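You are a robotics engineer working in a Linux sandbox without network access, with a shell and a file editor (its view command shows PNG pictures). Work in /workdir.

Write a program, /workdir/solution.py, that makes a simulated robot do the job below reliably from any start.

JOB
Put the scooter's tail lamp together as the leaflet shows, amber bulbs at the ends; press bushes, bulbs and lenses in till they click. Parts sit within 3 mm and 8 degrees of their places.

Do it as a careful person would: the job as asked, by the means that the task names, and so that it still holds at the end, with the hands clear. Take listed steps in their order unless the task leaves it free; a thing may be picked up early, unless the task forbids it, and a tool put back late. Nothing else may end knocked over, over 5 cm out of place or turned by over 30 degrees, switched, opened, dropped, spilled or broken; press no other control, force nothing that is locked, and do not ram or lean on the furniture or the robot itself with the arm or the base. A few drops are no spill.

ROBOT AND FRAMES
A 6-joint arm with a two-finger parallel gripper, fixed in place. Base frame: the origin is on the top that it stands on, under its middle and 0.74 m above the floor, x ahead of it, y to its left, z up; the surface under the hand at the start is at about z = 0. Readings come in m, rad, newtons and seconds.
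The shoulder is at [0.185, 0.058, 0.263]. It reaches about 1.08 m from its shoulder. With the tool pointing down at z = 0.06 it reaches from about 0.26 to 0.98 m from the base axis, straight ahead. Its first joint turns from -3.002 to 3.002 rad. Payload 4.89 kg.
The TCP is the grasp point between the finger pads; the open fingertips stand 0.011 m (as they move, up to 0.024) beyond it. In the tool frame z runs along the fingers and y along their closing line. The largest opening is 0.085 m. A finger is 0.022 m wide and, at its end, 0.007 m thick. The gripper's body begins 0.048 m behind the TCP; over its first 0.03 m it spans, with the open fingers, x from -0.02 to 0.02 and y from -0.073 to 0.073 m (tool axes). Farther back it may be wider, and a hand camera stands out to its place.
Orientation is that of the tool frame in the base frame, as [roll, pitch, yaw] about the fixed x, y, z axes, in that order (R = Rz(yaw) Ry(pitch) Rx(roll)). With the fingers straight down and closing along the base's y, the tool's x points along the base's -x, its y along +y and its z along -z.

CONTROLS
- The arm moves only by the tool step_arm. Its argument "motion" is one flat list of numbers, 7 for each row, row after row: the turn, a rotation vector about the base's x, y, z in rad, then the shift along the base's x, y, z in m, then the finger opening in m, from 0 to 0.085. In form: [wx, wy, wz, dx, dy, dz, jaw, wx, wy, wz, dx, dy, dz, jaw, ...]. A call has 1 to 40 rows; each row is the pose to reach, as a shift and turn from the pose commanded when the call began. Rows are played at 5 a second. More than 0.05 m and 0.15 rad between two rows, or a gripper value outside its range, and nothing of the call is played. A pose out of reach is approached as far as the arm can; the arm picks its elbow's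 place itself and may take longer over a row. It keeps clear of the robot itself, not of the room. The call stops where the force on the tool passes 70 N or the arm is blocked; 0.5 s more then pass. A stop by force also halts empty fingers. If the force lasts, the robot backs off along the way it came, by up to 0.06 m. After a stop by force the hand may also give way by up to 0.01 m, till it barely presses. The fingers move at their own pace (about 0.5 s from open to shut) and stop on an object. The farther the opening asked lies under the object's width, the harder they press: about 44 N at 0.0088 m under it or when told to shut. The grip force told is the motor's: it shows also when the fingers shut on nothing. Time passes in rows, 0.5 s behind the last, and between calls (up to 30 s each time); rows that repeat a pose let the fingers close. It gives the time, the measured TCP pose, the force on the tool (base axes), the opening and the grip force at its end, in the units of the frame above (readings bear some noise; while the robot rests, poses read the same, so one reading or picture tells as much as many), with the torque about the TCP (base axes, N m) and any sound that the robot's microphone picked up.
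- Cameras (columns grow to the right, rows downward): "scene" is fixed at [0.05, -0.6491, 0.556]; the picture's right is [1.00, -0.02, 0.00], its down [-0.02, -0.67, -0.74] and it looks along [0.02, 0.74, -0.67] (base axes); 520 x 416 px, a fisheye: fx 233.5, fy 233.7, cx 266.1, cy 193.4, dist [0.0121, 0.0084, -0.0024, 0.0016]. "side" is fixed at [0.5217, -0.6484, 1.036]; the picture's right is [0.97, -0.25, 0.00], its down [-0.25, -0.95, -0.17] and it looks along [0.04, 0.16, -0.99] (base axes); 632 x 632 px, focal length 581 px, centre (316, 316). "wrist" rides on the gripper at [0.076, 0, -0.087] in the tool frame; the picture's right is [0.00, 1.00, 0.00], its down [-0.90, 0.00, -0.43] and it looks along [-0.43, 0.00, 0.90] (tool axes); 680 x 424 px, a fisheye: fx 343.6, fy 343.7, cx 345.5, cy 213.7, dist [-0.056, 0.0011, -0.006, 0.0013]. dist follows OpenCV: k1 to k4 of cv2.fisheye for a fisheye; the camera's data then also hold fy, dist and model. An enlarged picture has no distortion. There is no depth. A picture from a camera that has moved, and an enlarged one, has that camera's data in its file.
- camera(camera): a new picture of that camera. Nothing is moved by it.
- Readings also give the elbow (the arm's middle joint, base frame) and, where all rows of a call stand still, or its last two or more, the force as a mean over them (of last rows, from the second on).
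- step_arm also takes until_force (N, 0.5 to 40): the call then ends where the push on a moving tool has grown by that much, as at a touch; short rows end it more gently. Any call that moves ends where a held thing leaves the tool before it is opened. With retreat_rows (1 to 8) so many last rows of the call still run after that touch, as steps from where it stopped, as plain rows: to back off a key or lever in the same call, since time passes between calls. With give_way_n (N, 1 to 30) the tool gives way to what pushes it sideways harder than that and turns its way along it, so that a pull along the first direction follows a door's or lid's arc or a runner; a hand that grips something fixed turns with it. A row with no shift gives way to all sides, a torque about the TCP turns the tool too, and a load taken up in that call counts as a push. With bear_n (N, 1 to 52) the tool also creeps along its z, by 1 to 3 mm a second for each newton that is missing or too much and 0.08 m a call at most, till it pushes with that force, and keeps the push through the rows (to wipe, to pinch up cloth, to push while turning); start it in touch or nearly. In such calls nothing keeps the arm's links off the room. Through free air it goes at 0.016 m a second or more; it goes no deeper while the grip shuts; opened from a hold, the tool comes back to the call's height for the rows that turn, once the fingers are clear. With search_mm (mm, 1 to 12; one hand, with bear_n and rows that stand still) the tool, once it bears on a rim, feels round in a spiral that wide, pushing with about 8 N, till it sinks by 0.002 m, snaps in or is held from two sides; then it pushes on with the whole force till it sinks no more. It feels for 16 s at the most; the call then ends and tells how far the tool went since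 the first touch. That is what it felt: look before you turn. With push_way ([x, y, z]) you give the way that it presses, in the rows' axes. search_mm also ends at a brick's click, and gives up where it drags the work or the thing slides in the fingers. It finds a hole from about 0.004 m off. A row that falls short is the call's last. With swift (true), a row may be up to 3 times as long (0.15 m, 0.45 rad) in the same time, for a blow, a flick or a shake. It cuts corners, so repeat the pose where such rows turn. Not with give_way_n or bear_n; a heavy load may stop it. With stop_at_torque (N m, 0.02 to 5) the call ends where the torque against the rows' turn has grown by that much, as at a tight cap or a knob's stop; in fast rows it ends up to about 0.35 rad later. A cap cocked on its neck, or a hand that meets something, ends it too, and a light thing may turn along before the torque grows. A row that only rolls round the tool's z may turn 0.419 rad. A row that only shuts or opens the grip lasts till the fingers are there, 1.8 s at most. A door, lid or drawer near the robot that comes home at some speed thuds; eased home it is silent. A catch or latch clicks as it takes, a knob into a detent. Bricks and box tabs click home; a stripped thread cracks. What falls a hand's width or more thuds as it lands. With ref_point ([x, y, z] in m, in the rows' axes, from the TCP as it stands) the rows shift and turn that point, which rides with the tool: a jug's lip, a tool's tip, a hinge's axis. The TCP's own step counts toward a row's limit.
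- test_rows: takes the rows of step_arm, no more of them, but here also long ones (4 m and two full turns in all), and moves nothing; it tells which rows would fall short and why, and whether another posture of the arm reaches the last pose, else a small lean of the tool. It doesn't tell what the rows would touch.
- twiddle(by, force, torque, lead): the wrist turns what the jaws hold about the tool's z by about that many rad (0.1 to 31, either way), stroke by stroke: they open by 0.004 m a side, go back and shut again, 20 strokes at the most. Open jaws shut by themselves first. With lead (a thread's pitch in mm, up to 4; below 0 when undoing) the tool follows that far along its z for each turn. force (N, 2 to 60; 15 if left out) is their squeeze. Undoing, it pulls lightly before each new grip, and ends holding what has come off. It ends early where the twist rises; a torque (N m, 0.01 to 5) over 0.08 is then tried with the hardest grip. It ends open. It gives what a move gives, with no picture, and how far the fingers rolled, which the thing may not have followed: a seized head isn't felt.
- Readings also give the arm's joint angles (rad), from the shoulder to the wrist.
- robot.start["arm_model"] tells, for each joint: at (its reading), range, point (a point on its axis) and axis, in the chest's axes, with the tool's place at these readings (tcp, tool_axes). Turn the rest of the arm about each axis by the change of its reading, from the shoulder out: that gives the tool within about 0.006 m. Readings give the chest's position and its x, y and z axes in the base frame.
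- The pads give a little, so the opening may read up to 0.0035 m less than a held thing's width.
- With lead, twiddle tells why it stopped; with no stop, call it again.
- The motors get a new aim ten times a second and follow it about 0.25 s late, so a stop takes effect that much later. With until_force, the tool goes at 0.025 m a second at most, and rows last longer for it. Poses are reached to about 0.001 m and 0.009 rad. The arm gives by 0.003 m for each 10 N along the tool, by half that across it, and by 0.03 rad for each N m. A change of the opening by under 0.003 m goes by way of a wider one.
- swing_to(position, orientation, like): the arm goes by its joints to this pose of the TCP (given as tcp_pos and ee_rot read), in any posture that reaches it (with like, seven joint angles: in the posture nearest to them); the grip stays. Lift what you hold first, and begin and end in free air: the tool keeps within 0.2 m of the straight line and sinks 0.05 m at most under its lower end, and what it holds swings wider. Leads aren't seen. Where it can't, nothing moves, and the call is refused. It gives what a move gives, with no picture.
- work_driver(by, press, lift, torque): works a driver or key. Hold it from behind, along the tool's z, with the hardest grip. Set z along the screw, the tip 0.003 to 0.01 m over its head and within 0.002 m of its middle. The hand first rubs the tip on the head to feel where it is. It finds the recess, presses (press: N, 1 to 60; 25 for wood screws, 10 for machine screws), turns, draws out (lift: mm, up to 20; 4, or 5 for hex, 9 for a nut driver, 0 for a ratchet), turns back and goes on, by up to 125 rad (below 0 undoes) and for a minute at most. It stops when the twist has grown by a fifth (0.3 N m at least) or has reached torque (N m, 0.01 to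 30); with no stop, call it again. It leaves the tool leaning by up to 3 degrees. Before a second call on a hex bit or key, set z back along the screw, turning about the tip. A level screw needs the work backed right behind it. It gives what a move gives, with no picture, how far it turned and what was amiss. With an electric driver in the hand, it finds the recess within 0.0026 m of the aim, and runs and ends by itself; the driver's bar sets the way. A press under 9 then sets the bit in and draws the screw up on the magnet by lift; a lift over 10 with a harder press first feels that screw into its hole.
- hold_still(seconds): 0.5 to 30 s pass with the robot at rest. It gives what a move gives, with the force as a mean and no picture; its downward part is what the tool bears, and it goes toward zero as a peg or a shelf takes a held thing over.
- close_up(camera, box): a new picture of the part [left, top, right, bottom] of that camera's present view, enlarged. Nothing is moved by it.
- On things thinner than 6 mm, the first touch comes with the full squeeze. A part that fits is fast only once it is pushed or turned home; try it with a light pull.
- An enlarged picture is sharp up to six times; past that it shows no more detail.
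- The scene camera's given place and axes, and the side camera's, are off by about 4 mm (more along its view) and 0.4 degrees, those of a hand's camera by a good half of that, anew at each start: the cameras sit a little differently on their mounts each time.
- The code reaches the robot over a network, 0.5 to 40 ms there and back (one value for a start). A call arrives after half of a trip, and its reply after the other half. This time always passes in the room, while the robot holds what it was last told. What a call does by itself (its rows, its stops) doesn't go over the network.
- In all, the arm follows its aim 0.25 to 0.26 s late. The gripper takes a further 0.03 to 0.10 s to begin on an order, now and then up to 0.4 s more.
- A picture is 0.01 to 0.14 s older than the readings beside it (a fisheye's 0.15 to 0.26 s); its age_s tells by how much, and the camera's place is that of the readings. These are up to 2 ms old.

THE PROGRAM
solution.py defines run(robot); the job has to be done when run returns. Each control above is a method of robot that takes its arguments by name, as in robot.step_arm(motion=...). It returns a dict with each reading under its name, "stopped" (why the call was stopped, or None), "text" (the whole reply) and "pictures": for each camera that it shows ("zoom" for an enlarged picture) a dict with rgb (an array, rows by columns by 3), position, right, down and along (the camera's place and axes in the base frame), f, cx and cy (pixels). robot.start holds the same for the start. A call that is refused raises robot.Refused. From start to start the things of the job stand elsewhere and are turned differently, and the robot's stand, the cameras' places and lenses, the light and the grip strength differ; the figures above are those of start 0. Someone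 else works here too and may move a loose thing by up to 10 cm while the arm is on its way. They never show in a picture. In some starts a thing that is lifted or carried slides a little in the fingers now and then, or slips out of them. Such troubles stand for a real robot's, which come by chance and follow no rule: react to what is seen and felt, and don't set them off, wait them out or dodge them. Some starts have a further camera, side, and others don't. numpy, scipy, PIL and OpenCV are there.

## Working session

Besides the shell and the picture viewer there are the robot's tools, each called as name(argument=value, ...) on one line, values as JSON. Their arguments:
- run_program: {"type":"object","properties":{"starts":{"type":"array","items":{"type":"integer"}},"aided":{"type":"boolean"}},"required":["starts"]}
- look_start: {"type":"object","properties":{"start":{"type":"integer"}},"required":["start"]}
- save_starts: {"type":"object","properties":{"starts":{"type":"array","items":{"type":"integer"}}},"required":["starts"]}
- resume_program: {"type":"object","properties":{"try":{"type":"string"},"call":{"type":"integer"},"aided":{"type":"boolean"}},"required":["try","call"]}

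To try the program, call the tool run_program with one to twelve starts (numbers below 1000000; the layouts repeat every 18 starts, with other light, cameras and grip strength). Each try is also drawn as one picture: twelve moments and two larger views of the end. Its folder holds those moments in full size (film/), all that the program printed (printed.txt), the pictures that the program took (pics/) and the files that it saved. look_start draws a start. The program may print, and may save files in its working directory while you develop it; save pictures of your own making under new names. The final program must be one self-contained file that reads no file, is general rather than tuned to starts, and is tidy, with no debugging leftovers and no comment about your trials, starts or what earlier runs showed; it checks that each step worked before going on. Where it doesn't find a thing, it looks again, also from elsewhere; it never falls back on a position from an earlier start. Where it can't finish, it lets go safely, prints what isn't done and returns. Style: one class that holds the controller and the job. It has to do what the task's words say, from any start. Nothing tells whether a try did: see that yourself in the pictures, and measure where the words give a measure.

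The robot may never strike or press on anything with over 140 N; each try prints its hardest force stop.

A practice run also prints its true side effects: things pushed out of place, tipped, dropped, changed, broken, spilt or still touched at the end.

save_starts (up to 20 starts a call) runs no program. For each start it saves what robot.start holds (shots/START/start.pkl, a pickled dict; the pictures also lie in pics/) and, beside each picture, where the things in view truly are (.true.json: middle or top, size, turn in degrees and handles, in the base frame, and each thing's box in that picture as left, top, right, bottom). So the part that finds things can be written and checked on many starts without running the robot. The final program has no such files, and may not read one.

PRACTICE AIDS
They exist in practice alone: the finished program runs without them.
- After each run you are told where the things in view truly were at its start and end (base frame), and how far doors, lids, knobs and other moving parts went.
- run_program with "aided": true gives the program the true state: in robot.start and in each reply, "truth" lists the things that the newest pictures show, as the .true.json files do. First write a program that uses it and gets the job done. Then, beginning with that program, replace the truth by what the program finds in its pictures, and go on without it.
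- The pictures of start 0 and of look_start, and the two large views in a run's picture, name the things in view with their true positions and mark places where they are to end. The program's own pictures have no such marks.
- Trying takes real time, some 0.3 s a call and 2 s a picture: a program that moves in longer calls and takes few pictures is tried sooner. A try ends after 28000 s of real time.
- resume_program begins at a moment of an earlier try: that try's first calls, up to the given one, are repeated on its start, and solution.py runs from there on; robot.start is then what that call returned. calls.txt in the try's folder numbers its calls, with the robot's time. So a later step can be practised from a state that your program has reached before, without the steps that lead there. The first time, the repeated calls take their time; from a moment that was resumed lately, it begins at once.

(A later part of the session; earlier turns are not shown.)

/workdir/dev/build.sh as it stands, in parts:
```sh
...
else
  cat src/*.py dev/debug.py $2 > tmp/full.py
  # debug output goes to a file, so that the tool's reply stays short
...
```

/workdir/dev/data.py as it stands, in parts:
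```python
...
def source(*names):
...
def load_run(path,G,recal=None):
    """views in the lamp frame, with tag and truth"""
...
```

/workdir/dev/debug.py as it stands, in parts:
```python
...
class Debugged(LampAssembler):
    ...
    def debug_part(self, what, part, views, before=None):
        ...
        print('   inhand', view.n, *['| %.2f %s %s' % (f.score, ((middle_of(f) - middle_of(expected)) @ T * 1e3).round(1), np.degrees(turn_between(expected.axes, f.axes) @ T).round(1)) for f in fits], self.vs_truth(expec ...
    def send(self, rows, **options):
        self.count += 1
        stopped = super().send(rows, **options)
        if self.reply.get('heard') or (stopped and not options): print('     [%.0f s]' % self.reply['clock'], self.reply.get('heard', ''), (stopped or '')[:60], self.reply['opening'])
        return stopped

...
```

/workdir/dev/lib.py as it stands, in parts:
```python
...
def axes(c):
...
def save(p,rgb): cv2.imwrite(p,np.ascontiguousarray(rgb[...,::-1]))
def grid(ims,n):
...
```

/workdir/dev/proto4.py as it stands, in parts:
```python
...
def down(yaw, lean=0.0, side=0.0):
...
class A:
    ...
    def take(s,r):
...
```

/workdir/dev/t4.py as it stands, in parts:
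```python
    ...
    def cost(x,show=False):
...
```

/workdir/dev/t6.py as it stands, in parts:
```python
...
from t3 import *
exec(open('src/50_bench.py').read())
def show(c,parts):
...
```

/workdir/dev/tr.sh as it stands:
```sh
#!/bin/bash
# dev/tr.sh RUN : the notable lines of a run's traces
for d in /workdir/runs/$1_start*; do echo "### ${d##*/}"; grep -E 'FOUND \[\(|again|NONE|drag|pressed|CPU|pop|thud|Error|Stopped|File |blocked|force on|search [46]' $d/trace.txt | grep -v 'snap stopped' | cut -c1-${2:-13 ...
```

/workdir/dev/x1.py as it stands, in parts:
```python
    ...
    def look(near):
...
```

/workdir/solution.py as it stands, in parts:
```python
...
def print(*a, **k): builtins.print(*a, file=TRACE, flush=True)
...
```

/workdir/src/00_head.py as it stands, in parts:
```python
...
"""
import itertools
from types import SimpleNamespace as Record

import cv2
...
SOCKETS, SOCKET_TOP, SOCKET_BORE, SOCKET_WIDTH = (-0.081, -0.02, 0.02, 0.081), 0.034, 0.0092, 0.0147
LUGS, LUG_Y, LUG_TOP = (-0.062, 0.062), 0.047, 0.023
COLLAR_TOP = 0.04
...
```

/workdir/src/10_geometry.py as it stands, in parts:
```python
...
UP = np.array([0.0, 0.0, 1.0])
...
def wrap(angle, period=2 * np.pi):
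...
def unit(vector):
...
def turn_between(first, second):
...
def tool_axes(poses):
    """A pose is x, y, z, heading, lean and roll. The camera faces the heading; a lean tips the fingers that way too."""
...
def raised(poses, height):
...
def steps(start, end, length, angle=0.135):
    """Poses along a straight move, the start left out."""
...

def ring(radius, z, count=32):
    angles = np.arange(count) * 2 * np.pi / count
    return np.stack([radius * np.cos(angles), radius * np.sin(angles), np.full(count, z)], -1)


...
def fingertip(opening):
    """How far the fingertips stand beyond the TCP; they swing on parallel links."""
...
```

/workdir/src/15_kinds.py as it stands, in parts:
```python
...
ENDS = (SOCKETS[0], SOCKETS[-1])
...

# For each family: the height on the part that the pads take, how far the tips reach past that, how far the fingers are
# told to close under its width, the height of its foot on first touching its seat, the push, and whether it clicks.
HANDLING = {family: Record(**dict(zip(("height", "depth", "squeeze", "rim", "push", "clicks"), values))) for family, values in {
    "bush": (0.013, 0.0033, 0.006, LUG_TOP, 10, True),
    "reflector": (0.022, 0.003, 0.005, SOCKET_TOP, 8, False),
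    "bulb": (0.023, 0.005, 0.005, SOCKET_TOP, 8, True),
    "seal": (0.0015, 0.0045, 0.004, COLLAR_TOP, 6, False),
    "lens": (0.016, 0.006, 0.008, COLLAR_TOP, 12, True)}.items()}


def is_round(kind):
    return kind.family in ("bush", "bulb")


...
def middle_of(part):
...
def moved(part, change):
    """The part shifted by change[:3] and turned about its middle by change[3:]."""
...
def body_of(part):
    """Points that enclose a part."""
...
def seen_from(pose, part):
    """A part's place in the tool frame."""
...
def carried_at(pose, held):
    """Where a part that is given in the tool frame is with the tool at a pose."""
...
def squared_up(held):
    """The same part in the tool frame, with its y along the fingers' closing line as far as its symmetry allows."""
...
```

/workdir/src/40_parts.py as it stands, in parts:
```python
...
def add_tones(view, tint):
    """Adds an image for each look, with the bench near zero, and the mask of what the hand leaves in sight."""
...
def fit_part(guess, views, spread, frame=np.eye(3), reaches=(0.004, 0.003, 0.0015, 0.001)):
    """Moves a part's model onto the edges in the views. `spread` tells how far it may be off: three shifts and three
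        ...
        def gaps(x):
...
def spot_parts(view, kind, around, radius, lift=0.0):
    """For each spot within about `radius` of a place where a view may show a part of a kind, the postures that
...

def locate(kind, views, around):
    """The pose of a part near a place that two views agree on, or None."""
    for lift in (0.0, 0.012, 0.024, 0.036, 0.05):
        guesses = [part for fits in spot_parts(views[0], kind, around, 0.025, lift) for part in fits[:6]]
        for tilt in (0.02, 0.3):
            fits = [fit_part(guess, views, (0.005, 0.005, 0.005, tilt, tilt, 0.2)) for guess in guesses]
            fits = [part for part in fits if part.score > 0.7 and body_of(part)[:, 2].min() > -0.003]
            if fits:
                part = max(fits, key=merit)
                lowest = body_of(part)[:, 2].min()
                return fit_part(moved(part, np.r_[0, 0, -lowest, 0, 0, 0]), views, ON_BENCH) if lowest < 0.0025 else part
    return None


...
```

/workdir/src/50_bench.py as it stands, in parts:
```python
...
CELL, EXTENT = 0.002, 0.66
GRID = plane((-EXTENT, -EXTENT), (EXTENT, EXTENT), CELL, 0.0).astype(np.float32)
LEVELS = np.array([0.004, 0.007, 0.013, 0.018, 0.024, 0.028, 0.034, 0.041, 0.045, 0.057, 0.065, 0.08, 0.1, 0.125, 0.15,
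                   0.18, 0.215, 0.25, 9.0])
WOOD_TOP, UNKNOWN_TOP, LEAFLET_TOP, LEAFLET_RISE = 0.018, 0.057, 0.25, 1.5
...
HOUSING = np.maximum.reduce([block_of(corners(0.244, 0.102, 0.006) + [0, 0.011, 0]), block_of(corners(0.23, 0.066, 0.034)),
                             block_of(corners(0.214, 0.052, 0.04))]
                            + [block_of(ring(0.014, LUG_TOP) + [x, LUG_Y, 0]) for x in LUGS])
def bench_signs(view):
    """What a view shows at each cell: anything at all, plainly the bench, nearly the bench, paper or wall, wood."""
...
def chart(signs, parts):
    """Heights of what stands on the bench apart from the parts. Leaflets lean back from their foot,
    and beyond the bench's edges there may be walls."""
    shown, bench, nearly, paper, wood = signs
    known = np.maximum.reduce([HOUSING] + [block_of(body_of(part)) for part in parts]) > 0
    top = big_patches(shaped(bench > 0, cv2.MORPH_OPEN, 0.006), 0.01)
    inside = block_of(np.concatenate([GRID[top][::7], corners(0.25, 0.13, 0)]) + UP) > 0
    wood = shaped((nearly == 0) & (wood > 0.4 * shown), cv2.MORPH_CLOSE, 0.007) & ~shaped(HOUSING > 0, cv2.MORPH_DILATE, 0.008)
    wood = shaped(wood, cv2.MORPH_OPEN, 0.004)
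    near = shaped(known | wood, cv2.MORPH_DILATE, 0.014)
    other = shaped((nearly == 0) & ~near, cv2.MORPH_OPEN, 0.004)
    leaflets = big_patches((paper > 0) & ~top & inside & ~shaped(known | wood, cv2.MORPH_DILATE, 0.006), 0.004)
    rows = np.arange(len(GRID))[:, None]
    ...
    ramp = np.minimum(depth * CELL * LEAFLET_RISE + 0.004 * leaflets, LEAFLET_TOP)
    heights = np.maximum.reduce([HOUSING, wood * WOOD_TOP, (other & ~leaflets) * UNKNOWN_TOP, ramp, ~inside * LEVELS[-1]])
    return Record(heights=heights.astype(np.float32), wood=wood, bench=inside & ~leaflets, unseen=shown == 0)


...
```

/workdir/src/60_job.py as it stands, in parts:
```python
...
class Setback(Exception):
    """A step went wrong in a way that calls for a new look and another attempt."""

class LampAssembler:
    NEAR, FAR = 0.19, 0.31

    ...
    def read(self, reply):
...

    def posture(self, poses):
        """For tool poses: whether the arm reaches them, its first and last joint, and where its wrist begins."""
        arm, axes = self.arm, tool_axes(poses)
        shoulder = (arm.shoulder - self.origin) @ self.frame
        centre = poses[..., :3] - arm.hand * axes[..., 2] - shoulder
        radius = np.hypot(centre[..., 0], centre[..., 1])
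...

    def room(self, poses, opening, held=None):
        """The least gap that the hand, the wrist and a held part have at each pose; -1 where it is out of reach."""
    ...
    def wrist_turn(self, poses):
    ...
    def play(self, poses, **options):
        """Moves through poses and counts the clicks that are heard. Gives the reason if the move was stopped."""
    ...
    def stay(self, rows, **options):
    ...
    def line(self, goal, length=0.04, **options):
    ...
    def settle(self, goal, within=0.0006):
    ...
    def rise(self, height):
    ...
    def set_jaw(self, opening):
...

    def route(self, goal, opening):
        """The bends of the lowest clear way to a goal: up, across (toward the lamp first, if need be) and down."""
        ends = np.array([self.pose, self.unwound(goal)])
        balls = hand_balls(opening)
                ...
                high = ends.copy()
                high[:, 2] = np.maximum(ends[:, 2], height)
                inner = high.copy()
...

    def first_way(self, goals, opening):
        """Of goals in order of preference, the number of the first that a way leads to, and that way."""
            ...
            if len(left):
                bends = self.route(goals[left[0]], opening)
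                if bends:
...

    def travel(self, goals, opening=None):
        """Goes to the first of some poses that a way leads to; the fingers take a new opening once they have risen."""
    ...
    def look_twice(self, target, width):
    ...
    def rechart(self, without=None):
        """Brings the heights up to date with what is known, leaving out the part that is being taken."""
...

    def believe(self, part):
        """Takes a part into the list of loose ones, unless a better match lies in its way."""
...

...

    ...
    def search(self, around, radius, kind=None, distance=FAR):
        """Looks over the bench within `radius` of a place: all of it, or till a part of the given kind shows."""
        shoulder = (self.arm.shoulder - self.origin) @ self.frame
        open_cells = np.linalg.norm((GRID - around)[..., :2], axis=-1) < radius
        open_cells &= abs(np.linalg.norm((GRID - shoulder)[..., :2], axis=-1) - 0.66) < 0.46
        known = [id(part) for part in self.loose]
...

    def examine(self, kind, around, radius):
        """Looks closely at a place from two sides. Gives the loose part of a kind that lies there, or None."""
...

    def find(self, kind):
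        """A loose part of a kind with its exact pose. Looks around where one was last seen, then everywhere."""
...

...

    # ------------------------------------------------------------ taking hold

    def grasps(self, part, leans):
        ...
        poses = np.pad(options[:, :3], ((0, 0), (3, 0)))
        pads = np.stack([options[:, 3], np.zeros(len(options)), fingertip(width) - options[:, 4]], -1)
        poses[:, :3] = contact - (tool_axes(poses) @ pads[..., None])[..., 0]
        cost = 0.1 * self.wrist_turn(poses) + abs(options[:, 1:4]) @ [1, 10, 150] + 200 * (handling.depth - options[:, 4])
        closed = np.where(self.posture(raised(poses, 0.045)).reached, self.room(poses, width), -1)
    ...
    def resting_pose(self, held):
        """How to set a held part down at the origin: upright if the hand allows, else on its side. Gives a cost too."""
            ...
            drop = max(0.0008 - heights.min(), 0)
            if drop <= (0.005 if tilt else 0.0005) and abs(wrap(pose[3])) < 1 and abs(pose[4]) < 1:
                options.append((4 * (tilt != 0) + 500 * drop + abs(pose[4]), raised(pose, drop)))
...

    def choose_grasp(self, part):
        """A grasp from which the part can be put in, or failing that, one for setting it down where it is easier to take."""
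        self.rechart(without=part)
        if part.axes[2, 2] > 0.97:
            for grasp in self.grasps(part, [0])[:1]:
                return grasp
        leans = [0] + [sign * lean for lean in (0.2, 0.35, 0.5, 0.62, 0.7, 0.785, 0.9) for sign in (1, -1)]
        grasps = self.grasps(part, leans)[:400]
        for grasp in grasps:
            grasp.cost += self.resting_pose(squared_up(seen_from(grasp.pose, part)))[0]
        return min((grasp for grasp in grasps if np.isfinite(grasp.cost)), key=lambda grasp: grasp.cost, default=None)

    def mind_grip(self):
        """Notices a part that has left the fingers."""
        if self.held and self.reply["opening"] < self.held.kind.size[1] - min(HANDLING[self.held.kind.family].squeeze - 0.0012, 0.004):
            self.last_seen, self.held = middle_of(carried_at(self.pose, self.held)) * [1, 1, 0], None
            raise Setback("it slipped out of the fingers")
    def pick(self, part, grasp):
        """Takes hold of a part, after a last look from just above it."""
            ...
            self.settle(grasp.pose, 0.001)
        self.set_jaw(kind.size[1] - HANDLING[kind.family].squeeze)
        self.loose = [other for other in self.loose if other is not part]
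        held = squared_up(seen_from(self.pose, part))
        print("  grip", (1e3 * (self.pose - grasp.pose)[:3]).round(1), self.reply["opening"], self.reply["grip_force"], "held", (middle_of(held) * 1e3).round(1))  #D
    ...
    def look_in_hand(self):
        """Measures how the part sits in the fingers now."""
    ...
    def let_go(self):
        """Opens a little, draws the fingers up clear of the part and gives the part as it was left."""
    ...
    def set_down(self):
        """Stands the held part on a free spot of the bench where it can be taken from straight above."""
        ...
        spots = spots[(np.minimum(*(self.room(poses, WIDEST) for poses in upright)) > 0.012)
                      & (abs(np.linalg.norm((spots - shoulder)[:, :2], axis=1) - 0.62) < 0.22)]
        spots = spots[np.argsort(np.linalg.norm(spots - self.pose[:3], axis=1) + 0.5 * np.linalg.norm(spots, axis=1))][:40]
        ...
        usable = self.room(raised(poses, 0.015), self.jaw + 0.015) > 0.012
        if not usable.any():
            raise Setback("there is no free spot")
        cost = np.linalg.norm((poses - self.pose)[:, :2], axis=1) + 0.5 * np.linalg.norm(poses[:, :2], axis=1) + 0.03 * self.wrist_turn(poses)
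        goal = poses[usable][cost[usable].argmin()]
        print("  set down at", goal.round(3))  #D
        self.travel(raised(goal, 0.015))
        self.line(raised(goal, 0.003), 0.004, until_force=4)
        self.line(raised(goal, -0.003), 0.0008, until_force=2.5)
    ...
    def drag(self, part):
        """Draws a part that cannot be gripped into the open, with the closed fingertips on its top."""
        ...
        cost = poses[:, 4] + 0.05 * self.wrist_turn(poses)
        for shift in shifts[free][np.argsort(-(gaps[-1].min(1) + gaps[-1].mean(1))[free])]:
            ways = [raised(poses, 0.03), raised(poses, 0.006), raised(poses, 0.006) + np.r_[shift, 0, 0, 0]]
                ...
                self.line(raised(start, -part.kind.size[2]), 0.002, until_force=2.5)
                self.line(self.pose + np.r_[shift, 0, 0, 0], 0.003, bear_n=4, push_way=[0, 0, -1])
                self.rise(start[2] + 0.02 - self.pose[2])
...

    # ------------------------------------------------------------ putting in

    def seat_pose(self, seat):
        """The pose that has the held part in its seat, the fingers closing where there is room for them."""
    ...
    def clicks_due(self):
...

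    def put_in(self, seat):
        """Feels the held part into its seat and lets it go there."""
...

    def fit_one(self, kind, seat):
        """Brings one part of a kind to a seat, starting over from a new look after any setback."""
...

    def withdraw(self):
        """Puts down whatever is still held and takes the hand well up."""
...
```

```bash
cd /workdir; python3 - <<'E'
p='src/60_job.py'; s=open(p).read()
def between(a,b,new):
    global s
    i=s.index(a); j=s.index(b,i); s=s[:i]+new+s[j:]
def swap(a,b):
    global s
    assert a in s, a
    s=s.replace(a,b)
between('    def find(self, kind):','    # ------------------------------------------------------------ taking hold','''    def looks_for(self, kind):
        """Looks ever more widely for a part of a kind, pausing after each look."""
        if self.last_seen is not None:
            if (abs(self.last_seen[:2]) < [0.15, 0.09]).all():
                yield self.examine(kind, np.r_[self.last_seen[0], 0, SOCKET_TOP], 0.06)
            yield self.search(self.last_seen, 0.15, kind)
        yield self.search(np.zeros(3), 0.45, kind)
        for x in (ENDS[0], 0, ENDS[1]):
            yield self.examine(kind, np.r_[x, 0, SOCKET_TOP], 0.06)
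        yield self.search(np.zeros(3), 0.6, kind, 0.26)

    def find(self, kind):
        """A loose part of a kind with its exact pose."""
        def promise(part):
            return min(part.score, 0.8) + 0.3 * part.axes[2, 2] - np.linalg.norm(middle_of(part) - self.pose[:3])

        def is_open(part):
            return part.kind is kind and sum(np.linalg.norm(middle_of(part) - place) < 0.015 for place in empty) < 2

        looks, empty = self.looks_for(kind), []
        while len(empty) < 12:
            self.rechart()
            guess = max(filter(is_open, self.loose), key=promise, default=None)
            if guess:
                self.forget(guess)
                part = self.examine(kind, middle_of(guess), 0.025)
                if part:
                    return part
                empty.append(middle_of(guess))
                self.search(empty[-1], 0.15, kind)
            elif next(looks, False) is False:
                break
        raise Lost(f"no {kind.name} was found")

''')
swap('''class LampAssembler:''','''class Lost(Setback):
    """Something was not found although it was looked for everywhere."""


class LampAssembler:''')
swap('''    def believe(self, part):''','''    def forget(self, part):
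        self.loose = [other for other in self.loose if other is not part]

    def believe(self, part):''')
swap('''        self.set_jaw(kind.size[1] - HANDLING[kind.family].squeeze)
        self.loose = [other for other in self.loose if other is not part]
''','''        if kind.family == "seal":
            # The pad that arrives first tips a seal, so it is centred and freed again before it is gripped.
            self.set_jaw(kind.size[1] + 0.0002)
            self.set_jaw(kind.size[1] + 0.0035)
            if part.position[2] < 0.002:
                self.line(raised(self.pose, -0.004), 0.0005, until_force=1.5)
        self.set_jaw(kind.size[1] - HANDLING[kind.family].squeeze)
        self.forget(part)
''')
swap('''        pads = np.stack([options[:, 3], np.zeros(len(options)), fingertip(width) - options[:, 4]], -1)
''','''        pads = np.stack([options[:, 3], np.zeros(len(options)), fingertip(width) - options[:, 4] - abs(options[:, 2]) * width / 2], -1)
''')
swap("abs(options[:, 1:4]) @ [1, 10, 150]","abs(options[:, 1:4]) @ [1, 20, 150]")
swap("if drop <= (0.005 if tilt else 0.0005)","if drop <= (0.006 if tilt or held.kind.family == \"seal\" else 0.0005)")
between('    def choose_grasp(self','    def mind_grip(','''    def choose_grasp(self, part):
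        """A grasp from which the part can be put in, or failing that, one for setting it down where it is easier to take."""
        self.rechart(without=part)
        tilts = [0] + [sign * lean for lean in (0.2, 0.35, 0.5, 0.62, 0.7, 0.785, 0.9) for sign in (1, -1)]
        for leans in ([0], tilts) if part.axes[2, 2] > 0.97 else (tilts,):
            grasps = self.grasps(part, leans)[:400]
            for grasp in grasps if len(leans) > 1 else []:
                grasp.cost += self.resting_pose(squared_up(seen_from(grasp.pose, part)))[0]
            grasps = sorted((grasp for grasp in grasps if np.isfinite(grasp.cost)), key=lambda grasp: grasp.cost)
            with suppress(Setback):
                lifted = np.array([raised(grasp.pose, 0.002) for grasp in grasps])
                return grasps[self.first_way(lifted, part.kind.size[1] + 0.013, 0.045)[0]]
        return None

''')
swap('''    def route(self, goal, opening):
        """The bends of the lowest clear way to a goal: up, across (toward the lamp first, if need be) and down."""
''','''    def route(self, goal, opening, above):
        """The bends of the lowest clear way to a goal: up, across (toward the lamp first, if need be) and down."""
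''')
swap("high[:, 2] = np.maximum(ends[:, 2], height)","high[:, 2] = np.maximum(ends[:, 2] + [0, above], height)")
swap("def first_way(self, goals, opening):","def first_way(self, goals, opening, above=0.0):")
swap("self.route(goals[left[0]], opening)","self.route(goals[left[0]], opening, above)")
swap('''        if not usable.any():
            raise Setback("there is no free spot")
''','')
swap('''        goal = poses[usable][cost[usable].argmin()]
        print("  set down at", goal.round(3))  #D
        self.travel(raised(goal, 0.015))
''','''        goal = raised(self.travel(raised(ranked(poses, cost, usable), 0.015)), -0.015)
        print("  set down at", goal.round(3))  #D
''')
between('        for shift in shifts[free]','    # ------------------------------------------------------------ putting in','''        beyond_reach = np.linalg.norm((top + shifts - self.shoulder())[:, :2], axis=1) - 0.85
        for shift in ranked(shifts, np.maximum(beyond_reach, 0) - gaps[-1].min(1) - gaps[-1].mean(1), free):
            ways = [raised(poses, 0.03), raised(poses, 0.006), raised(poses, 0.006) + np.r_[shift, 0, 0, 0]]
            usable = np.minimum.reduce([self.room(way, 0) for way in ways]) > 0.005
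            if usable.any():
                self.rechart()
                start = self.travel(raised(ranked(poses, cost, usable), 0.012), 0)
                print("  drag", start.round(3), shift.round(3))  #D
                self.line(raised(start, -0.012 - part.kind.size[2]), 0.002, until_force=2.5)
                self.line(self.pose + np.r_[shift, 0, 0, 0], 0.003, bear_n=4, push_way=-UP)
                self.rise(start[2] + 0.01 - self.pose[2])
                part.position = part.position + shift
                return
        raise Setback("there is no way to grip or move it")

''')
s=s.replace("push_way=-UP","push_way=[0, 0, -1]")
swap('''    def posture(self, poses):''','''    def shoulder(self):
        return (self.arm.shoulder - self.origin) @ self.frame

    def posture(self, poses):''')
swap('''        arm, axes = self.arm, tool_axes(poses)
        shoulder = (arm.shoulder - self.origin) @ self.frame
''','''        arm, axes, shoulder = self.arm, tool_axes(poses), self.shoulder()
''')
s=s.replace('''        shoulder = (self.arm.shoulder - self.origin) @ self.frame
''','').replace("(GRID - shoulder)","(GRID - self.shoulder())").replace("(spots - shoulder)","(spots - self.shoulder())")

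between('    def put_in(self, seat):','    def withdraw(self):','''    def feel_in(self, goal, width):
        """Lowers the held part into its seat, feeling round for it where it bears on the rim. Tells whether it went in."""
        handling, clicks = HANDLING[self.held.kind.family], self.clicks

        def is_in():
            self.mind_grip()
            return self.clicks > clicks if handling.clicks else self.pose[2] - goal[2] < 0.0045

        if not handling.clicks:
            self.line(raised(goal, 0.0015), 0.0012, until_force=1.5)
            print("  lowered to", (1e3 * (self.pose - goal)[:3]).round(1), self.reply["wrist_force"])  #D
        for _ in range(3):
            before = self.pose
            if not is_in():
                self.stay(8, bear_n=handling.push, search_mm=width, push_way=[0, 0, -1])
                print("  search", width, "from", (1e3 * (before - goal)[:3]).round(1), "to", (1e3 * (self.pose - goal)[:3]).round(1), self.clicks, self.reply["wrist_force"], self.reply["opening"], str(self.reply["stopped"])[:30])  #D
            if before[2] - self.pose[2] < 0.0015:
                break
        return is_in()

    def put_in(self, seat):
        """Brings the held part into its seat and lets it go there."""
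        family = self.held.kind.family
        to_rim = HANDLING[family].rim - seat[2]
        hover = HANDLING[family].hover - seat[2]
        self.travel(raised(self.seat_pose(seat), hover))
        for width in (2, 4, 6):
            self.look_in_hand()
            goal = self.seat_pose(seat)
            if np.hypot(goal[4], goal[5]) > 0.25:
                raise Setback("it sits askew in the fingers")
            if abs(wrap(goal[3] - self.pose[3])) > 0.3:
                self.travel(raised(goal, hover))
            self.settle(raised(goal, hover), 0.001)
            if not self.line(raised(goal, to_rim + 0.003), 0.005, until_force=4):
                self.settle(raised(goal, to_rim + 0.003))
            if self.feel_in(goal, width):
                self.let_go()
                return
            self.rise(goal[2] + hover - self.pose[2])
            self.mind_grip()
        raise Setback("it would not go in")

    def measure_seat(self, ideal):
        """How the part in or on a seat lies, from two pictures; None if none is there."""
        views = self.look_twice(middle_of(ideal), ideal.kind.size[0] + 0.05)
        guesses = [ideal] + [moved(ideal, np.r_[UP * 0.003 - way * 0.002, np.cross(way, UP) * 0.09]) for way in ring(1, 0, 8)]
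        guesses += [moved(ideal, np.r_[shift, 0, 0, 0]) for shift in ring(0.004, 0.006, 8)]
        fits = [fit_part(guess, views, (0.002, 0.002, 0.002, 0.05, 0.05, 0.05), reaches=(0.002, 0.0015, 0.001)) for guess in guesses]
        part = max(fits, key=lambda fit: fit.score - 5 * np.linalg.norm(fit.position - ideal.position))
        self.debug_part("seat", part, views, ideal)  #D
        return part if part.score > 0.65 else None

    def touch_top(self, part, opening, force):
        """Brings the fingertips down on a part till they bear with a force. Gives the pose that they came from."""
        top = np.r_[middle_of(part)[:2], body_of(part)[:, 2].max() + fingertip(opening)]
        poses = np.array([[*top, heading, 0, 0] for heading in np.arange(0, 2 * np.pi, np.pi if opening else np.pi / 2)])
        self.rechart()
        start = self.travel(raised(ranked(poses, self.wrist_turn(poses), self.posture(poses).reached), 0.016), opening)
        self.settle(raised(start, -0.012))
        self.line(raised(start, -0.024), 0.001, until_force=force)
        return start

    def press(self, part):
        """Presses on a part's top with the closed fingertips."""
        start = self.touch_top(part, 0, HANDLING[part.kind.family].push)
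        print("  pressed", part.kind.name, (1e3 * (self.pose - start)[2] + 16).round(1), self.clicks)  #D
        self.rise(start[2] - self.pose[2])

    def nudge(self, part, ideal):
        """Slides a part that hangs on its collar toward its place, with a fingertip bearing on each side of its rim."""
        way = (middle_of(ideal) - middle_of(part)) * [1, 1, 0]
        way -= 0.0015 * unit(part.axes[:, 2] * [1, 1, 0]) * (part.axes[2, 2] < 0.9993)
        start = self.touch_top(part, part.kind.size[1] - 0.0045, 2)
        goal = self.pose + np.r_[way, 0, 0, 0]
        self.play(np.vstack([steps(self.pose, goal, 0.0006)] + [goal] * 5), bear_n=3, push_way=[0, 0, -1])
        print("  nudged", (1e3 * way).round(1), (1e3 * (self.pose - start)[:3]).round(1), self.reply["wrist_force"])  #D
        self.rise(start[2] - self.pose[2])

    def confirm(self, ideal):
        """Whether a part is home in its seat: heard to click, or seen there. Helps one that is nearly home."""
        clicks = HANDLING[ideal.kind.family].clicks
        for attempt in range(5):
            if clicks and self.clicks > self.clicks_due():
                return True
            part = self.measure_seat(ideal)
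            if part is None:
                return False
            off = middle_of(part) - middle_of(ideal)
            askew = np.linalg.norm(turn_between(ideal.axes, part.axes)[:2 if is_round(part.kind) else 3])
            if np.linalg.norm(off) < 0.0021 and askew < 0.045 and (attempt >= 2 or not clicks):
                return True
            if clicks and np.linalg.norm(off[:2]) > 0.0025:
                break
            self.press(part) if clicks else self.nudge(part, ideal)
        self.believe(part)
        return False

    def count_in(self, ideal):
        """Counts a part as done, and presses again on any that was heard to come loose."""
        self.seated.append(ideal)
        for part in self.seated[::-1]:
            if self.clicks < self.clicks_due() and HANDLING[part.kind.family].clicks:
                with suppress(Setback):
                    self.press(part)
        self.clicks = self.clicks_due()

    def fit_one(self, kind, seat):
        """Brings one part of a kind to a seat, starting over from a new look after any setback."""
        ideal = Record(kind=kind, position=np.array(seat), axes=np.eye(3))
        self.last_seen = None
        for _ in range(14):
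            try:
                if self.held:
                    self.set_down()
                elif self.last_seen is not None and np.linalg.norm((self.last_seen - seat)[:2]) < 0.01 and self.confirm(ideal):
                    return self.count_in(ideal)
                part = self.find(kind)
                grasp = self.choose_grasp(part)
                if grasp is None:
                    self.drag(part)
                    continue
                print("  grasp", grasp.pose.round(3), round(grasp.opening, 3), round(grasp.gap, 4))  #D
                self.pick(part, grasp)
                if abs(grasp.pose[4:]).max() < 0.15 and part.axes[2, 2] > 0.97:
                    self.put_in(seat)
            except Lost:
                raise
            except (Setback, self.robot.Refused) as setback:
                print(f"{kind.name}: {setback}; trying again")
        raise Setback(f"the {kind.name} could not be put in")

''')
swap('''            self.last_seen, self.held = middle_of(carried_at(self.pose, self.held)) * [1, 1, 0], None''','''            self.last_seen, self.held = middle_of(carried_at(self.pose, self.held)), None''')
open(p,'w').write(s)

p='src/15_kinds.py'; s=open(p).read()
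between('# For each family: the height','def is_round','''# For each family: the height on the part that the pads take, how far the tips reach past that, how far the fingers
# are told to close under its width, the heights of its foot while it is looked at over its seat and on first
# touching that, the push, and whether it clicks.
HANDLING = {family: Record(**dict(zip(("height", "depth", "squeeze", "hover", "rim", "push", "clicks"), values)))
            for family, values in {"bush": (0.013, 0.0033, 0.006, 0.035, LUG_TOP, 10, True),
                                   "reflector": (0.022, 0.003, 0.005, 0.056, SOCKET_TOP, 8, False),
                                   "bulb": (0.023, 0.005, 0.005, 0.056, SOCKET_TOP, 8, True),
                                   "seal": (0.0015, 0.0045, 0.004, 0.07, COLLAR_TOP, 6, False),
                                   "lens": (0.016, 0.006, 0.008, 0.07, COLLAR_TOP, 12, True)}.items()}


''')
open(p,'w').write(s)

p='src/10_geometry.py'; s=open(p).read()
swap('''def ring(radius''','''def steps_through(bends, length, angle):
    return np.vstack([steps(start, end, length, angle) for start, end in zip(bends, bends[1:])])


def ranked(options, costs, usable):
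    return options[usable][np.argsort(costs[usable])]


def ring(radius''')
open(p,'w').write(s)

p='src/00_head.py'; s=open(p).read()
swap("import itertools\n","import itertools\nfrom contextlib import suppress\n")
open(p,'w').write(s)

p='src/40_parts.py'; s=open(p).read()
swap('''def locate(kind, views, around):
    """The pose of a part near a place that two views agree on, or None."""''','''def locate(kind, views, around, radius, is_taken):
    """The pose of a part near a place that two views agree on, or None."""''')
swap("spot_parts(views[0], kind, around, 0.025, lift) for part in fits[:6]]","spot_parts(views[0], kind, around, radius, lift) for part in fits[:6]]")
swap("if part.score > 0.7 and body_of(part)[:, 2].min() > -0.003]","if part.score > 0.7 and body_of(part)[:, 2].min() > -0.003 and not is_taken(part)]")
open(p,'w').write(s)

p='src/50_bench.py'; s=open(p).read()
swap('''    heights = np.maximum.reduce([HOUSING, wood * WOOD_TOP, (other & ~leaflets) * UNKNOWN_TOP, ramp, ~inside * LEVELS[-1]])
    return Record(heights=heights.astype(np.float32), wood=wood, bench=inside & ~leaflets, unseen=shown == 0)
''','''    feet = GRID[..., 1][depth == 1]
    behind = GRID[..., 1] - (np.median(feet) if len(feet) else EXTENT)
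    walls = ~inside | (behind > LEAFLET_TOP / LEAFLET_RISE)
    heights = np.maximum.reduce([HOUSING, wood * WOOD_TOP, (other & ~leaflets) * UNKNOWN_TOP, ramp, walls * LEVELS[-1]])
    return Record(heights=heights.astype(np.float32), wood=wood, bench=inside & ~leaflets, unseen=shown == 0, in_front=behind < 0.06)
''')
open(p,'w').write(s)

p='dev/debug.py'; s=open(p).read()
between('    def send(self','    def fit_one','''    def debug_move(self, options):
        self.count += 1; stopped = self.reply['stopped']
        if self.reply.get('heard', 'snap') != 'snap' or (stopped and not options): print('     [%.0f s]' % self.reply['clock'], self.reply.get('heard', ''), (stopped or '')[:60], self.reply['opening'])
''')
open(p,'w').write(s)
E
sed -i "s/|drag|pressed/|drag|pressed|nudged|falls short/" dev/tr.sh
dev/build.sh debug; cat > dev/t9.py <<'E'
import sys; sys.path.insert(0,'dev')
from data import *
G=source('00_head.py','10_geometry.py','15_kinds.py','20_camera.py','30_lamp.py','40_parts.py','50_bench.py'); globals().update(G)
I=[]
for r in ['016_start%d'%s for s in (5,12,10,7,6)]+['015_start19']:
    V,L=load_run('runs/'+r,G); signs=sum(bench_signs(add_tones(v,L['tint'])).astype(np.uint16) for v in V[1:26])
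    b=chart(signs,[]); im=cv2.applyColorMap((np.minimum(b.heights,.3)**.5*460).astype(np.uint8),cv2.COLORMAP_VIRIDIS)[...,::-1].copy()
    im[~b.in_front]=im[~b.in_front]//2+[100,0,0]; I.append(cv2.resize(im[::-1],(330,330)))
save('tmp/a.png',grid(I,3))
E
python3 dev/t9.py
```

```text
1491 solution.py
```

View /workdir/tmp/a.png

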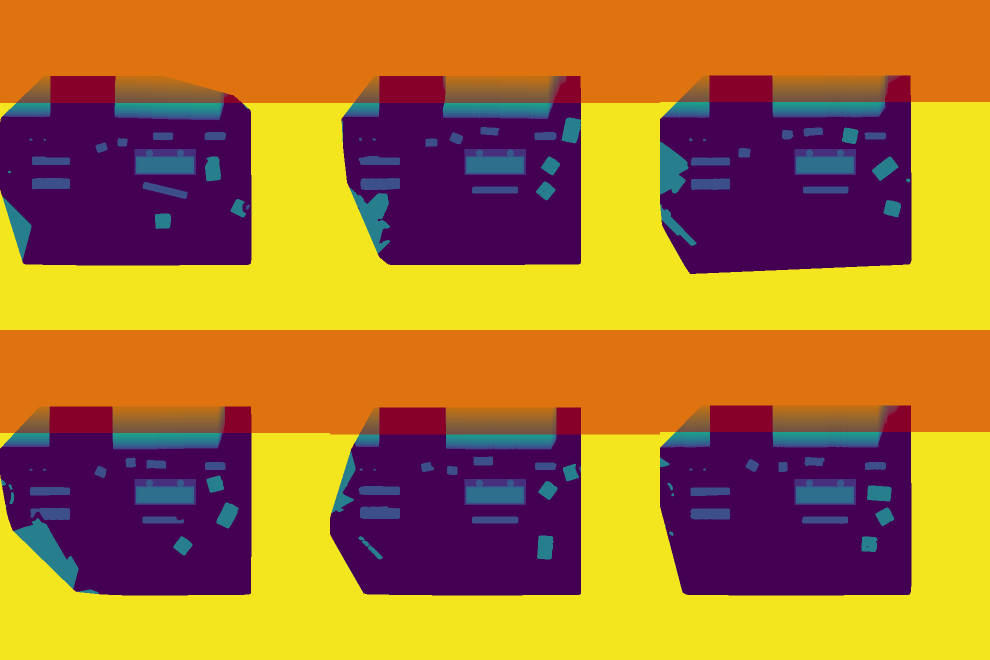

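run_program(starts=[12,17,10,6,11,16], aided=true)

```text
start 12: the program ran to its end; ended at 756 s after 677 calls; force stops 0; side effects: none; picture: runs/020_start12/film.png
truly, at the start (base frame, m): square reflector middle [0.357, -0.252, 0.012], turned -164.0 degrees; square grey seal middle [0.46, -0.058, 0.011], turned -43.0 degrees; long reflector middle [0.251, -0.217, 0.012], turned 118.0 degrees; long grey seal middle [0.654, -0.189, 0.011], turned -49.0 degrees; square reflector middle [0.424, -0.462, 0.012], turned -179.0 degrees; square grey seal middle [0.542, -0.113, 0.011], turned -68.0 degrees; amber lens middle [0.733, -0.458, 0.014], turned 101.0 degrees; amber flasher bulb middle [0.49, -0.351, 0.023], turned -45.0 degrees; red lens middle [0.889, -0.416, 0.014], turned 33.0 degrees; clear stop bulb middle [0.506, -0.444, 0.017], turned 13.0 degrees; clear stop bulb middle [0.385, -0.349, 0.017], turned 163.0 degrees; amber lens middle [0.648, -0.515, 0.014], turned -84.0 degrees; amber flasher bulb middle [0.525, -0.387, 0.023], turned -45.0 degrees; blue mounting bush middle [0.475, -0.277, 0.009], turned -179.0 degrees; blue mounting bush middle [0.71, -0.295, 0.009], turned -15.0 degrees; bulb holder block middle [0.508, -0.369, 0.009], turned -45.0 degrees
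truly, at the end (base frame, m): square reflector middle [0.635, -0.355, 0.032], turned -135.0 degrees; square grey seal middle [0.635, -0.356, 0.036], turned -45.0 degrees; long reflector middle [0.579, -0.299, 0.032], turned 135.0 degrees; long grey seal middle [0.579, -0.299, 0.036], turned -45.0 degrees; square reflector middle [0.521, -0.241, 0.032], turned 135.0 degrees; square grey seal middle [0.521, -0.241, 0.035], turned -45.0 degrees; amber lens middle [0.521, -0.241, 0.051], turned 135.0 degrees; amber flasher bulb middle [0.521, -0.241, 0.04], turned -32.0 degrees; red lens middle [0.842, -0.438, 0.014], turned 35.0 degrees; clear stop bulb middle [0.564, -0.284, 0.04], turned 28.0 degrees; clear stop bulb middle [0.593, -0.313, 0.04], turned 178.0 degrees; amber lens middle [0.636, -0.356, 0.051], turned -45.0 degrees; amber flasher bulb middle [0.636, -0.356, 0.04], turned -44.0 degrees; blue mounting bush middle [0.655, -0.309, 0.024], turned 165.0 degrees; blue mounting bush middle [0.568, -0.221, 0.024], turned -30.0 degrees; bush holder middle [0.801, -0.359, 0.007], turned -45.0 degrees

start 17: the program ran to its end; ended at 350 s after 321 calls; force stops 0; side effects: none; picture: runs/020_start17/film.png
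truly, at the start (base frame, m): square reflector middle [0.431, -0.193, 0.012], turned 176.0 degrees; square grey seal middle [0.641, -0.063, 0.011], turned -37.0 degrees; long reflector middle [0.58, -0.177, 0.012], turned 43.0 degrees; long grey seal middle [0.828, -0.229, 0.011], turned -47.0 degrees; square reflector middle [0.454, -0.358, 0.012], turned 143.0 degrees; square grey seal middle [0.73, -0.141, 0.011], turned -66.0 degrees; amber lens middle [0.871, -0.486, 0.014], turned -47.0 degrees; amber flasher bulb middle [0.589, -0.45, 0.017], turned 0.0 degrees; red lens middle [0.749, -0.573, 0.014], turned 128.0 degrees; clear stop bulb middle [0.654, -0.459, 0.017], turned 72.0 degrees; clear stop bulb middle [0.618, -0.239, 0.017], turned -116.0 degrees; amber lens middle [0.627, -0.524, 0.014], turned -120.0 degrees; amber flasher bulb middle [0.708, -0.43, 0.023], turned -46.0 degrees; blue mounting bush middle [0.878, -0.61, 0.009], turned -132.0 degrees; blue mounting bush middle [0.891, -0.316, 0.009], turned -63.0 degrees
truly, at the end (base frame, m): square reflector middle [0.431, -0.193, 0.012], turned 176.0 degrees; square grey seal middle [0.641, -0.063, 0.011], turned -37.0 degrees; long reflector middle [0.58, -0.177, 0.012], turned 43.0 degrees; long grey seal middle [0.828, -0.229, 0.011], turned -47.0 degrees; square reflector middle [0.454, -0.358, 0.012], turned 143.0 degrees; square grey seal middle [0.73, -0.141, 0.011], turned -66.0 degrees; amber lens middle [0.871, -0.486, 0.014], turned -47.0 degrees; amber flasher bulb middle [0.589, -0.45, 0.017], turned 0.0 degrees; red lens middle [0.749, -0.573, 0.014], turned 128.0 degrees; clear stop bulb middle [0.654, -0.459, 0.017], turned 72.0 degrees; clear stop bulb middle [0.618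, -0.239, 0.017], turned -116.0 degrees; amber lens middle [0.627, -0.524, 0.014], turned -120.0 degrees; amber flasher bulb middle [0.708, -0.43, 0.023], turned -46.0 degrees; blue mounting bush middle [0.745, -0.257, 0.024], turned 107.0 degrees; blue mounting bush middle [0.903, -0.311, 0.009], turned -63.0 degrees; bush holder middle [0.978, -0.394, 0.007], turned -45.0 degrees

start 10: the program ran to its end; ended at 336 s after 281 calls; force stops 0; side effects: none; picture: runs/020_start10/film.png
truly, at the start (base frame, m): square reflector middle [0.495, -0.263, 0.012], turned -64.0 degrees; square grey seal middle [0.491, -0.073, 0.011], turned -46.0 degrees; long reflector middle [0.554, -0.172, 0.012], turned 4.0 degrees; long grey seal middle [0.74, -0.206, 0.011], turned -42.0 degrees; square reflector middle [0.564, 0.034, 0.012], turned 13.0 degrees; square grey seal middle [0.662, -0.141, 0.011], turned -51.0 degrees; amber lens middle [0.836, -0.323, 0.014], turned -56.0 degrees; amber flasher bulb middle [0.471, -0.354, 0.017], turned -170.0 degrees; red lens middle [0.842, -0.514, 0.014], turned -8.0 degrees; clear stop bulb middle [0.596, -0.537, 0.017], turned -45.0 degrees; clear stop bulb middle [0.473, -0.472, 0.017], turned -156.0 degrees; amber lens middle [0.75, -0.645, 0.014], turned 120.0 degrees; amber flasher bulb middle [0.55, -0.405, 0.017], turned 157.0 degrees; blue mounting bush middle [0.874, -0.608, 0.009], turned -136.0 degrees; blue mounting bush middle [0.594, -0.476, 0.009], turned -117.0 degrees; red pole washer middle [0.355, -0.11, 0.019], turned -45.0 degrees
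truly, at the end (base frame, m): square reflector middle [0.495, -0.263, 0.012], turned -64.0 degrees; square grey seal middle [0.491, -0.073, 0.011], turned -46.0 degrees; long reflector middle [0.554, -0.172, 0.012], turned 4.0 degrees; long grey seal middle [0.74, -0.206, 0.011], turned -42.0 degrees; square reflector middle [0.564, 0.034, 0.012], turned 13.0 degrees; square grey seal middle [0.662, -0.141, 0.011], turned -51.0 degrees; amber lens middle [0.836, -0.323, 0.014], turned -56.0 degrees; amber flasher bulb middle [0.471, -0.354, 0.017], turned -170.0 degrees; red lens middle [0.842, -0.514, 0.014], turned -8.0 degrees; clear stop bulb middle [0.596, -0.537, 0.017], turned -45.0 degrees; clear stop bulb middle [0.473, -0.472, 0.017], turned -156.0 degrees; amber lens middle [0.75, -0.645, 0.014], turned 120.0 degrees; amber flasher bulb middle [0.55, -0.405, 0.017], turned 157.0 degrees; blue mounting bush middle [0.674, -0.256, 0.024], turned 90.0 degrees; blue mounting bush middle [0.578, -0.481, 0.008], turned -85.0 degrees; seal rest middle [0.662, -0.141, 0.005], turned -51.0 degrees

start 6: the program ran to its end; ended at 620 s after 563 calls; force stops 0; side effects: none; picture: runs/020_start6/film.png
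truly, at the start (base frame, m): square reflector middle [0.421, -0.477, 0.012], turned -53.0 degrees; square grey seal middle [0.5, -0.066, 0.011], turned -35.0 degrees; long reflector middle [0.407, -0.216, 0.012], turned -150.0 degrees; long grey seal middle [0.67, -0.206, 0.011], turned -45.0 degrees; square reflector middle [0.37, -0.388, 0.012], turned -137.0 degrees; square grey seal middle [0.56, -0.146, 0.011], turned -48.0 degrees; amber lens middle [0.776, -0.47, 0.014], turned -171.0 degrees; amber flasher bulb middle [0.458, -0.435, 0.017], turned -141.0 degrees; red lens middle [0.607, -0.623, 0.014], turned -138.0 degrees; clear stop bulb middle [0.558, -0.489, 0.017], turned -112.0 degrees; clear stop bulb middle [0.497, -0.197, 0.017], turned -59.0 degrees; amber lens middle [0.894, -0.485, 0.014], turned 63.0 degrees; amber flasher bulb middle [0.518, -0.47, 0.017], turned -26.0 degrees; blue mounting bush middle [0.59, -0.523, 0.009], turned 115.0 degrees; blue mounting bush middle [0.733, -0.289, 0.009], turned 113.0 degrees
truly, at the end (base frame, m): square reflector middle [0.557, -0.276, 0.032], turned -45.0 degrees; square grey seal middle [0.671, -0.391, 0.035], turned -45.0 degrees; long reflector middle [0.614, -0.334, 0.032], turned -45.0 degrees; long grey seal middle [0.615, -0.334, 0.036], turned -45.0 degrees; square reflector middle [0.671, -0.391, 0.032], turned -135.0 degrees; square grey seal middle [0.557, -0.276, 0.036], turned -45.0 degrees; amber lens middle [0.557, -0.276, 0.051], turned -135.0 degrees; amber flasher bulb middle [0.671, -0.391, 0.04], turned -124.0 degrees; red lens middle [0.614, -0.334, 0.051], turned 135.0 degrees; clear stop bulb middle [0.6, -0.319, 0.04], turned -97.0 degrees; clear stop bulb middle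 [0.628, -0.348, 0.04], turned -59.0 degrees; amber lens middle [0.671, -0.391, 0.051], turned 45.0 degrees; amber flasher bulb middle [0.557, -0.276, 0.04], turned -10.0 degrees; blue mounting bush middle [0.603, -0.256, 0.024], turned -126.0 degrees; blue mounting bush middle [0.691, -0.344, 0.024], turned 98.0 degrees; bulb holder block middle [0.543, -0.404, 0.009], turned -45.0 degrees

start 11: the program ran to its end; ended at 677 s after 622 calls; force stops 0; side effects: none; picture: runs/020_start11/film.png
truly, at the start (base frame, m): square reflector middle [0.479, -0.405, 0.012], turned -169.0 degrees; square grey seal middle [0.569, 0.025, 0.011], turned -26.0 degrees; long reflector middle [0.53, -0.083, 0.012], turned 142.0 degrees; long grey seal middle [0.754, -0.145, 0.011], turned -51.0 degrees; square reflector middle [0.446, -0.197, 0.012], turned 147.0 degrees; square grey seal middle [0.647, -0.048, 0.011], turned -46.0 degrees; amber lens middle [0.744, -0.487, 0.014], turned -163.0 degrees; amber flasher bulb middle [0.594, -0.324, 0.023], turned -44.0 degrees; red lens middle [0.835, -0.416, 0.014], turned -36.0 degrees; clear stop bulb middle [0.553, -0.426, 0.017], turned -31.0 degrees; clear stop bulb middle [0.561, -0.161, 0.017], turned 82.0 degrees; amber lens middle [0.991, -0.318, 0.014], turned -133.0 degrees; amber flasher bulb middle [0.662, -0.323, 0.017], turned 42.0 degrees; blue mounting bush middle [0.874, -0.542, 0.009], turned 175.0 degrees; blue mounting bush middle [0.637, -0.51, 0.009], turned -40.0 degrees; bulb holder block middle [0.612, -0.342, 0.009], turned -44.0 degrees
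truly, at the end (base frame, m): square reflector middle [0.627, -0.206, 0.032], turned 135.0 degrees; long reflector middle [0.685, -0.263, 0.032], turned 135.0 degrees; long grey seal middle [0.685, -0.263, 0.035], turned -45.0 degrees; square reflector middle [0.741, -0.32, 0.032], turned 135.0 degrees; amber lens middle [0.742, -0.32, 0.051], turned -45.0 degrees; amber flasher bulb middle [0.742, -0.32, 0.04], turned -30.0 degrees; red lens middle [0.684, -0.263, 0.051], turned -45.0 degrees; clear stop bulb middle [0.67, -0.249, 0.04], turned -16.0 degrees; clear stop bulb middle [0.699, -0.277, 0.04], turned 81.0 degrees; amber lens middle [0.627, -0.206, 0.051], turned -135.0 degrees; amber flasher bulb middle [0.627, -0.206, 0.04], turned -18.0 degrees; blue mounting bush middle [0.762, -0.274, 0.024], turned -95.0 degrees; blue mounting bush middle [0.674, -0.186, 0.024], turned -26.0 degrees; bulb holder block middle [0.612, -0.342, 0.009], turned -44.0 degrees; seal rest middle [0.754, -0.145, 0.005], turned -51.0 degrees; seal rest middle [0.647, -0.048, 0.005], turned -46.0 degrees

start 16: the program ran to its end; ended at 600 s after 515 calls; force stops 0; side effects: none; picture: runs/020_start16/film.png
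truly, at the start (base frame, m): square reflector middle [0.347, -0.279, 0.012], turned -90.0 degrees; square grey seal middle [0.444, -0.014, 0.011], turned -23.0 degrees; long reflector middle [0.41, -0.151, 0.012], turned 123.0 degrees; long grey seal middle [0.622, -0.166, 0.011], turned -50.0 degrees; square reflector middle [0.357, -0.073, 0.012], turned 67.0 degrees; square grey seal middle [0.507, -0.095, 0.011], turned -70.0 degrees; amber lens middle [0.618, -0.484, 0.014], turned 143.0 degrees; amber flasher bulb middle [0.53, -0.324, 0.017], turned -14.0 degrees; red lens middle [0.753, -0.436, 0.014], turned 146.0 degrees; clear stop bulb middle [0.522, -0.501, 0.017], turned 138.0 degrees; clear stop bulb middle [0.433, -0.267, 0.017], turned 90.0 degrees; amber lens middle [0.585, -0.612, 0.014], turned 64.0 degrees; amber flasher bulb middle [0.469, -0.486, 0.017], turned -135.0 degrees; blue mounting bush middle [0.91, -0.396, 0.009], turned -108.0 degrees; blue mounting bush middle [0.677, -0.527, 0.009], turned -78.0 degrees; seal rest middle [0.507, -0.095, 0.005], turned -70.0 degrees
truly, at the end (base frame, m): square reflector middle [0.521, -0.241, 0.032], turned -135.0 degrees; square grey seal middle [0.636, -0.355, 0.035], turned -44.0 degrees; long reflector middle [0.578, -0.298, 0.032], turned 135.0 degrees; long grey seal middle [0.579, -0.298, 0.036], turned -45.0 degrees; square reflector middle [0.636, -0.355, 0.032], turned 45.0 degrees; square grey seal middle [0.522, -0.241, 0.036], turned -45.0 degrees; amber lens middle [0.521, -0.241, 0.051], turned 135.0 degrees; amber flasher bulb middle [0.521, -0.241, 0.04], turned -104.0 degrees; red lens middle [0.579, -0.298, 0.051], turned 135.0 degrees; clear stop bulb middle [0.564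, -0.284, 0.04], turned 154.0 degrees; clear stop bulb middle [0.593, -0.312, 0.04], turned 104.0 degrees; amber lens middle [0.636, -0.355, 0.051], turned 45.0 degrees; amber flasher bulb middle [0.636, -0.355, 0.04], turned -119.0 degrees; blue mounting bush middle [0.656, -0.309, 0.024], turned -2.0 degrees; blue mounting bush middle [0.568, -0.221, 0.024], turned 132.0 degrees; bulb holder block middle [0.508, -0.369, 0.009], turned -45.0 degrees
```

```bash
cd /workdir; R=$(ls runs | tail -1 | cut -c1-3); echo $R; dev/tr.sh $R 130 14
```

```text
020
### 020_start10
FOUND [('amber bulb', 0.51), ('amber bulb', 0.63), ('clear bulb', 0.5)] 19
  drag [ 0.037 -0.165  0.062  5.236  0.     0.   ] [-0.013 -0.032  0.   ]
   examined NONE [39, 40]
   examined NONE [42, 43]
   examined NONE [45, 46]
   examined NONE [61, 62]
   examined NONE [63, 64]
   examined NONE [65, 66]
   examined NONE [82, 83]
Stopped: no blue bush was found. Not in place: blue bush, square reflector, square reflector, long reflector, amber bulb, amber bu
CPU 101 s, 112 moves, 87 pictures
### 020_start11
FOUND [('amber bulb', 0.52), ('amber lens', 0.63), ('clear bulb', 0.58)] 18
amber bulb: a finger met something; trying again
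  nudged [ 2.1  0.1 -0. ] [  1.5   0.5 -25.1] [0.4, 2.2, 3.1]
CPU 54 s, 366 moves, 122 pictures
### 020_start12
   falls short [ 0.06  0.05  0.07 -1.57 -0.08 -0.  ] 0.13 0
   falls short [ 0.06  0.05  0.07 -1.57 -0.08 -0.  ] 0.2 0.1
   falls short [ 0.06  0.05  0.07 -1.57 -0.08 -0.  ] 0.34 0
   falls short [ 0.06  0.05  0.07 -1.57 -0.08 -0.  ] 0.34 0.1
   falls short [ 0.06  0.05  0.07 -1.57 -0.08 -0.  ] 0.34 0.25
blue bush: there is no clear way; trying again
  nudged [-3.6  0.3 -0. ] [ -3.2   1.1 -22.5] [0.0, 0.4, 2.8]
  drag [0.291 0.136 0.066 0.    0.5   0.   ] [-0.013 -0.032  0.   ]
  drag [0.29  0.11  0.065 0.524 0.25  0.   ] [-0.013 -0.032  0.   ]
      5 red lens: there is no clear way; trying again
   examined NONE [117, 118]
      7 red lens: there is no clear way; trying again
Stopped: the red lens could not be put in. Not in place: red lens
CPU 61 s, 383 moves, 134 pictures
### 020_start16
FOUND [('amber bulb', 0.5)] 16
CPU 48 s, 297 moves, 105 pictures
### 020_start17
FOUND [('amber lens', 0.77)] 16
  drag [0.083 0.109 0.054 4.974 0.    0.   ] [-0.008  0.018  0.   ]
  drag [0.077 0.124 0.054 4.974 0.    0.   ] [-0.008 -0.018  0.   ]
  drag [0.071 0.107 0.054 4.974 0.    0.   ] [0.014 0.014 0.   ]
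  drag [0.08  0.118 0.057 4.974 0.    0.   ] [-0.014 -0.014  0.   ]
  drag [0.067 0.104 0.054 4.974 0.    0.   ] [0.014 0.014 0.   ]
  drag [0.077 0.115 0.054 4.712 0.    0.   ] [0.018 0.008 0.   ]
  drag [0.092 0.121 0.054 4.974 0.    0.   ] [-0.018 -0.008  0.   ]
  drag [0.074 0.115 0.054 4.974 0.    0.   ] [0.018 0.008 0.   ]
  drag [0.091 0.121 0.054 4.712 0.    0.   ] [-0.018 -0.008  0.   ]
  drag [0.074 0.115 0.054 4.974 0.    0.   ] [0.018 0.008 0.   ]
  drag [0.088 0.121 0.054 4.974 0.    0.   ] [-0.018 -0.008  0.   ]
  drag [0.073 0.114 0.054 4.974 0.    0.   ] [0.018 0.008 0.   ]
  drag [0.088 0.121 0.054 4.974 0.    0.   ] [-0.018 -0.008  0.   ]
### 020_start6
  nudged [ 2.3  1.2 -0. ] [  2.4   0.1 -20.9] [-1.8, 0.5, 3.3]
CPU 47 s, 343 moves, 105 pictures
```

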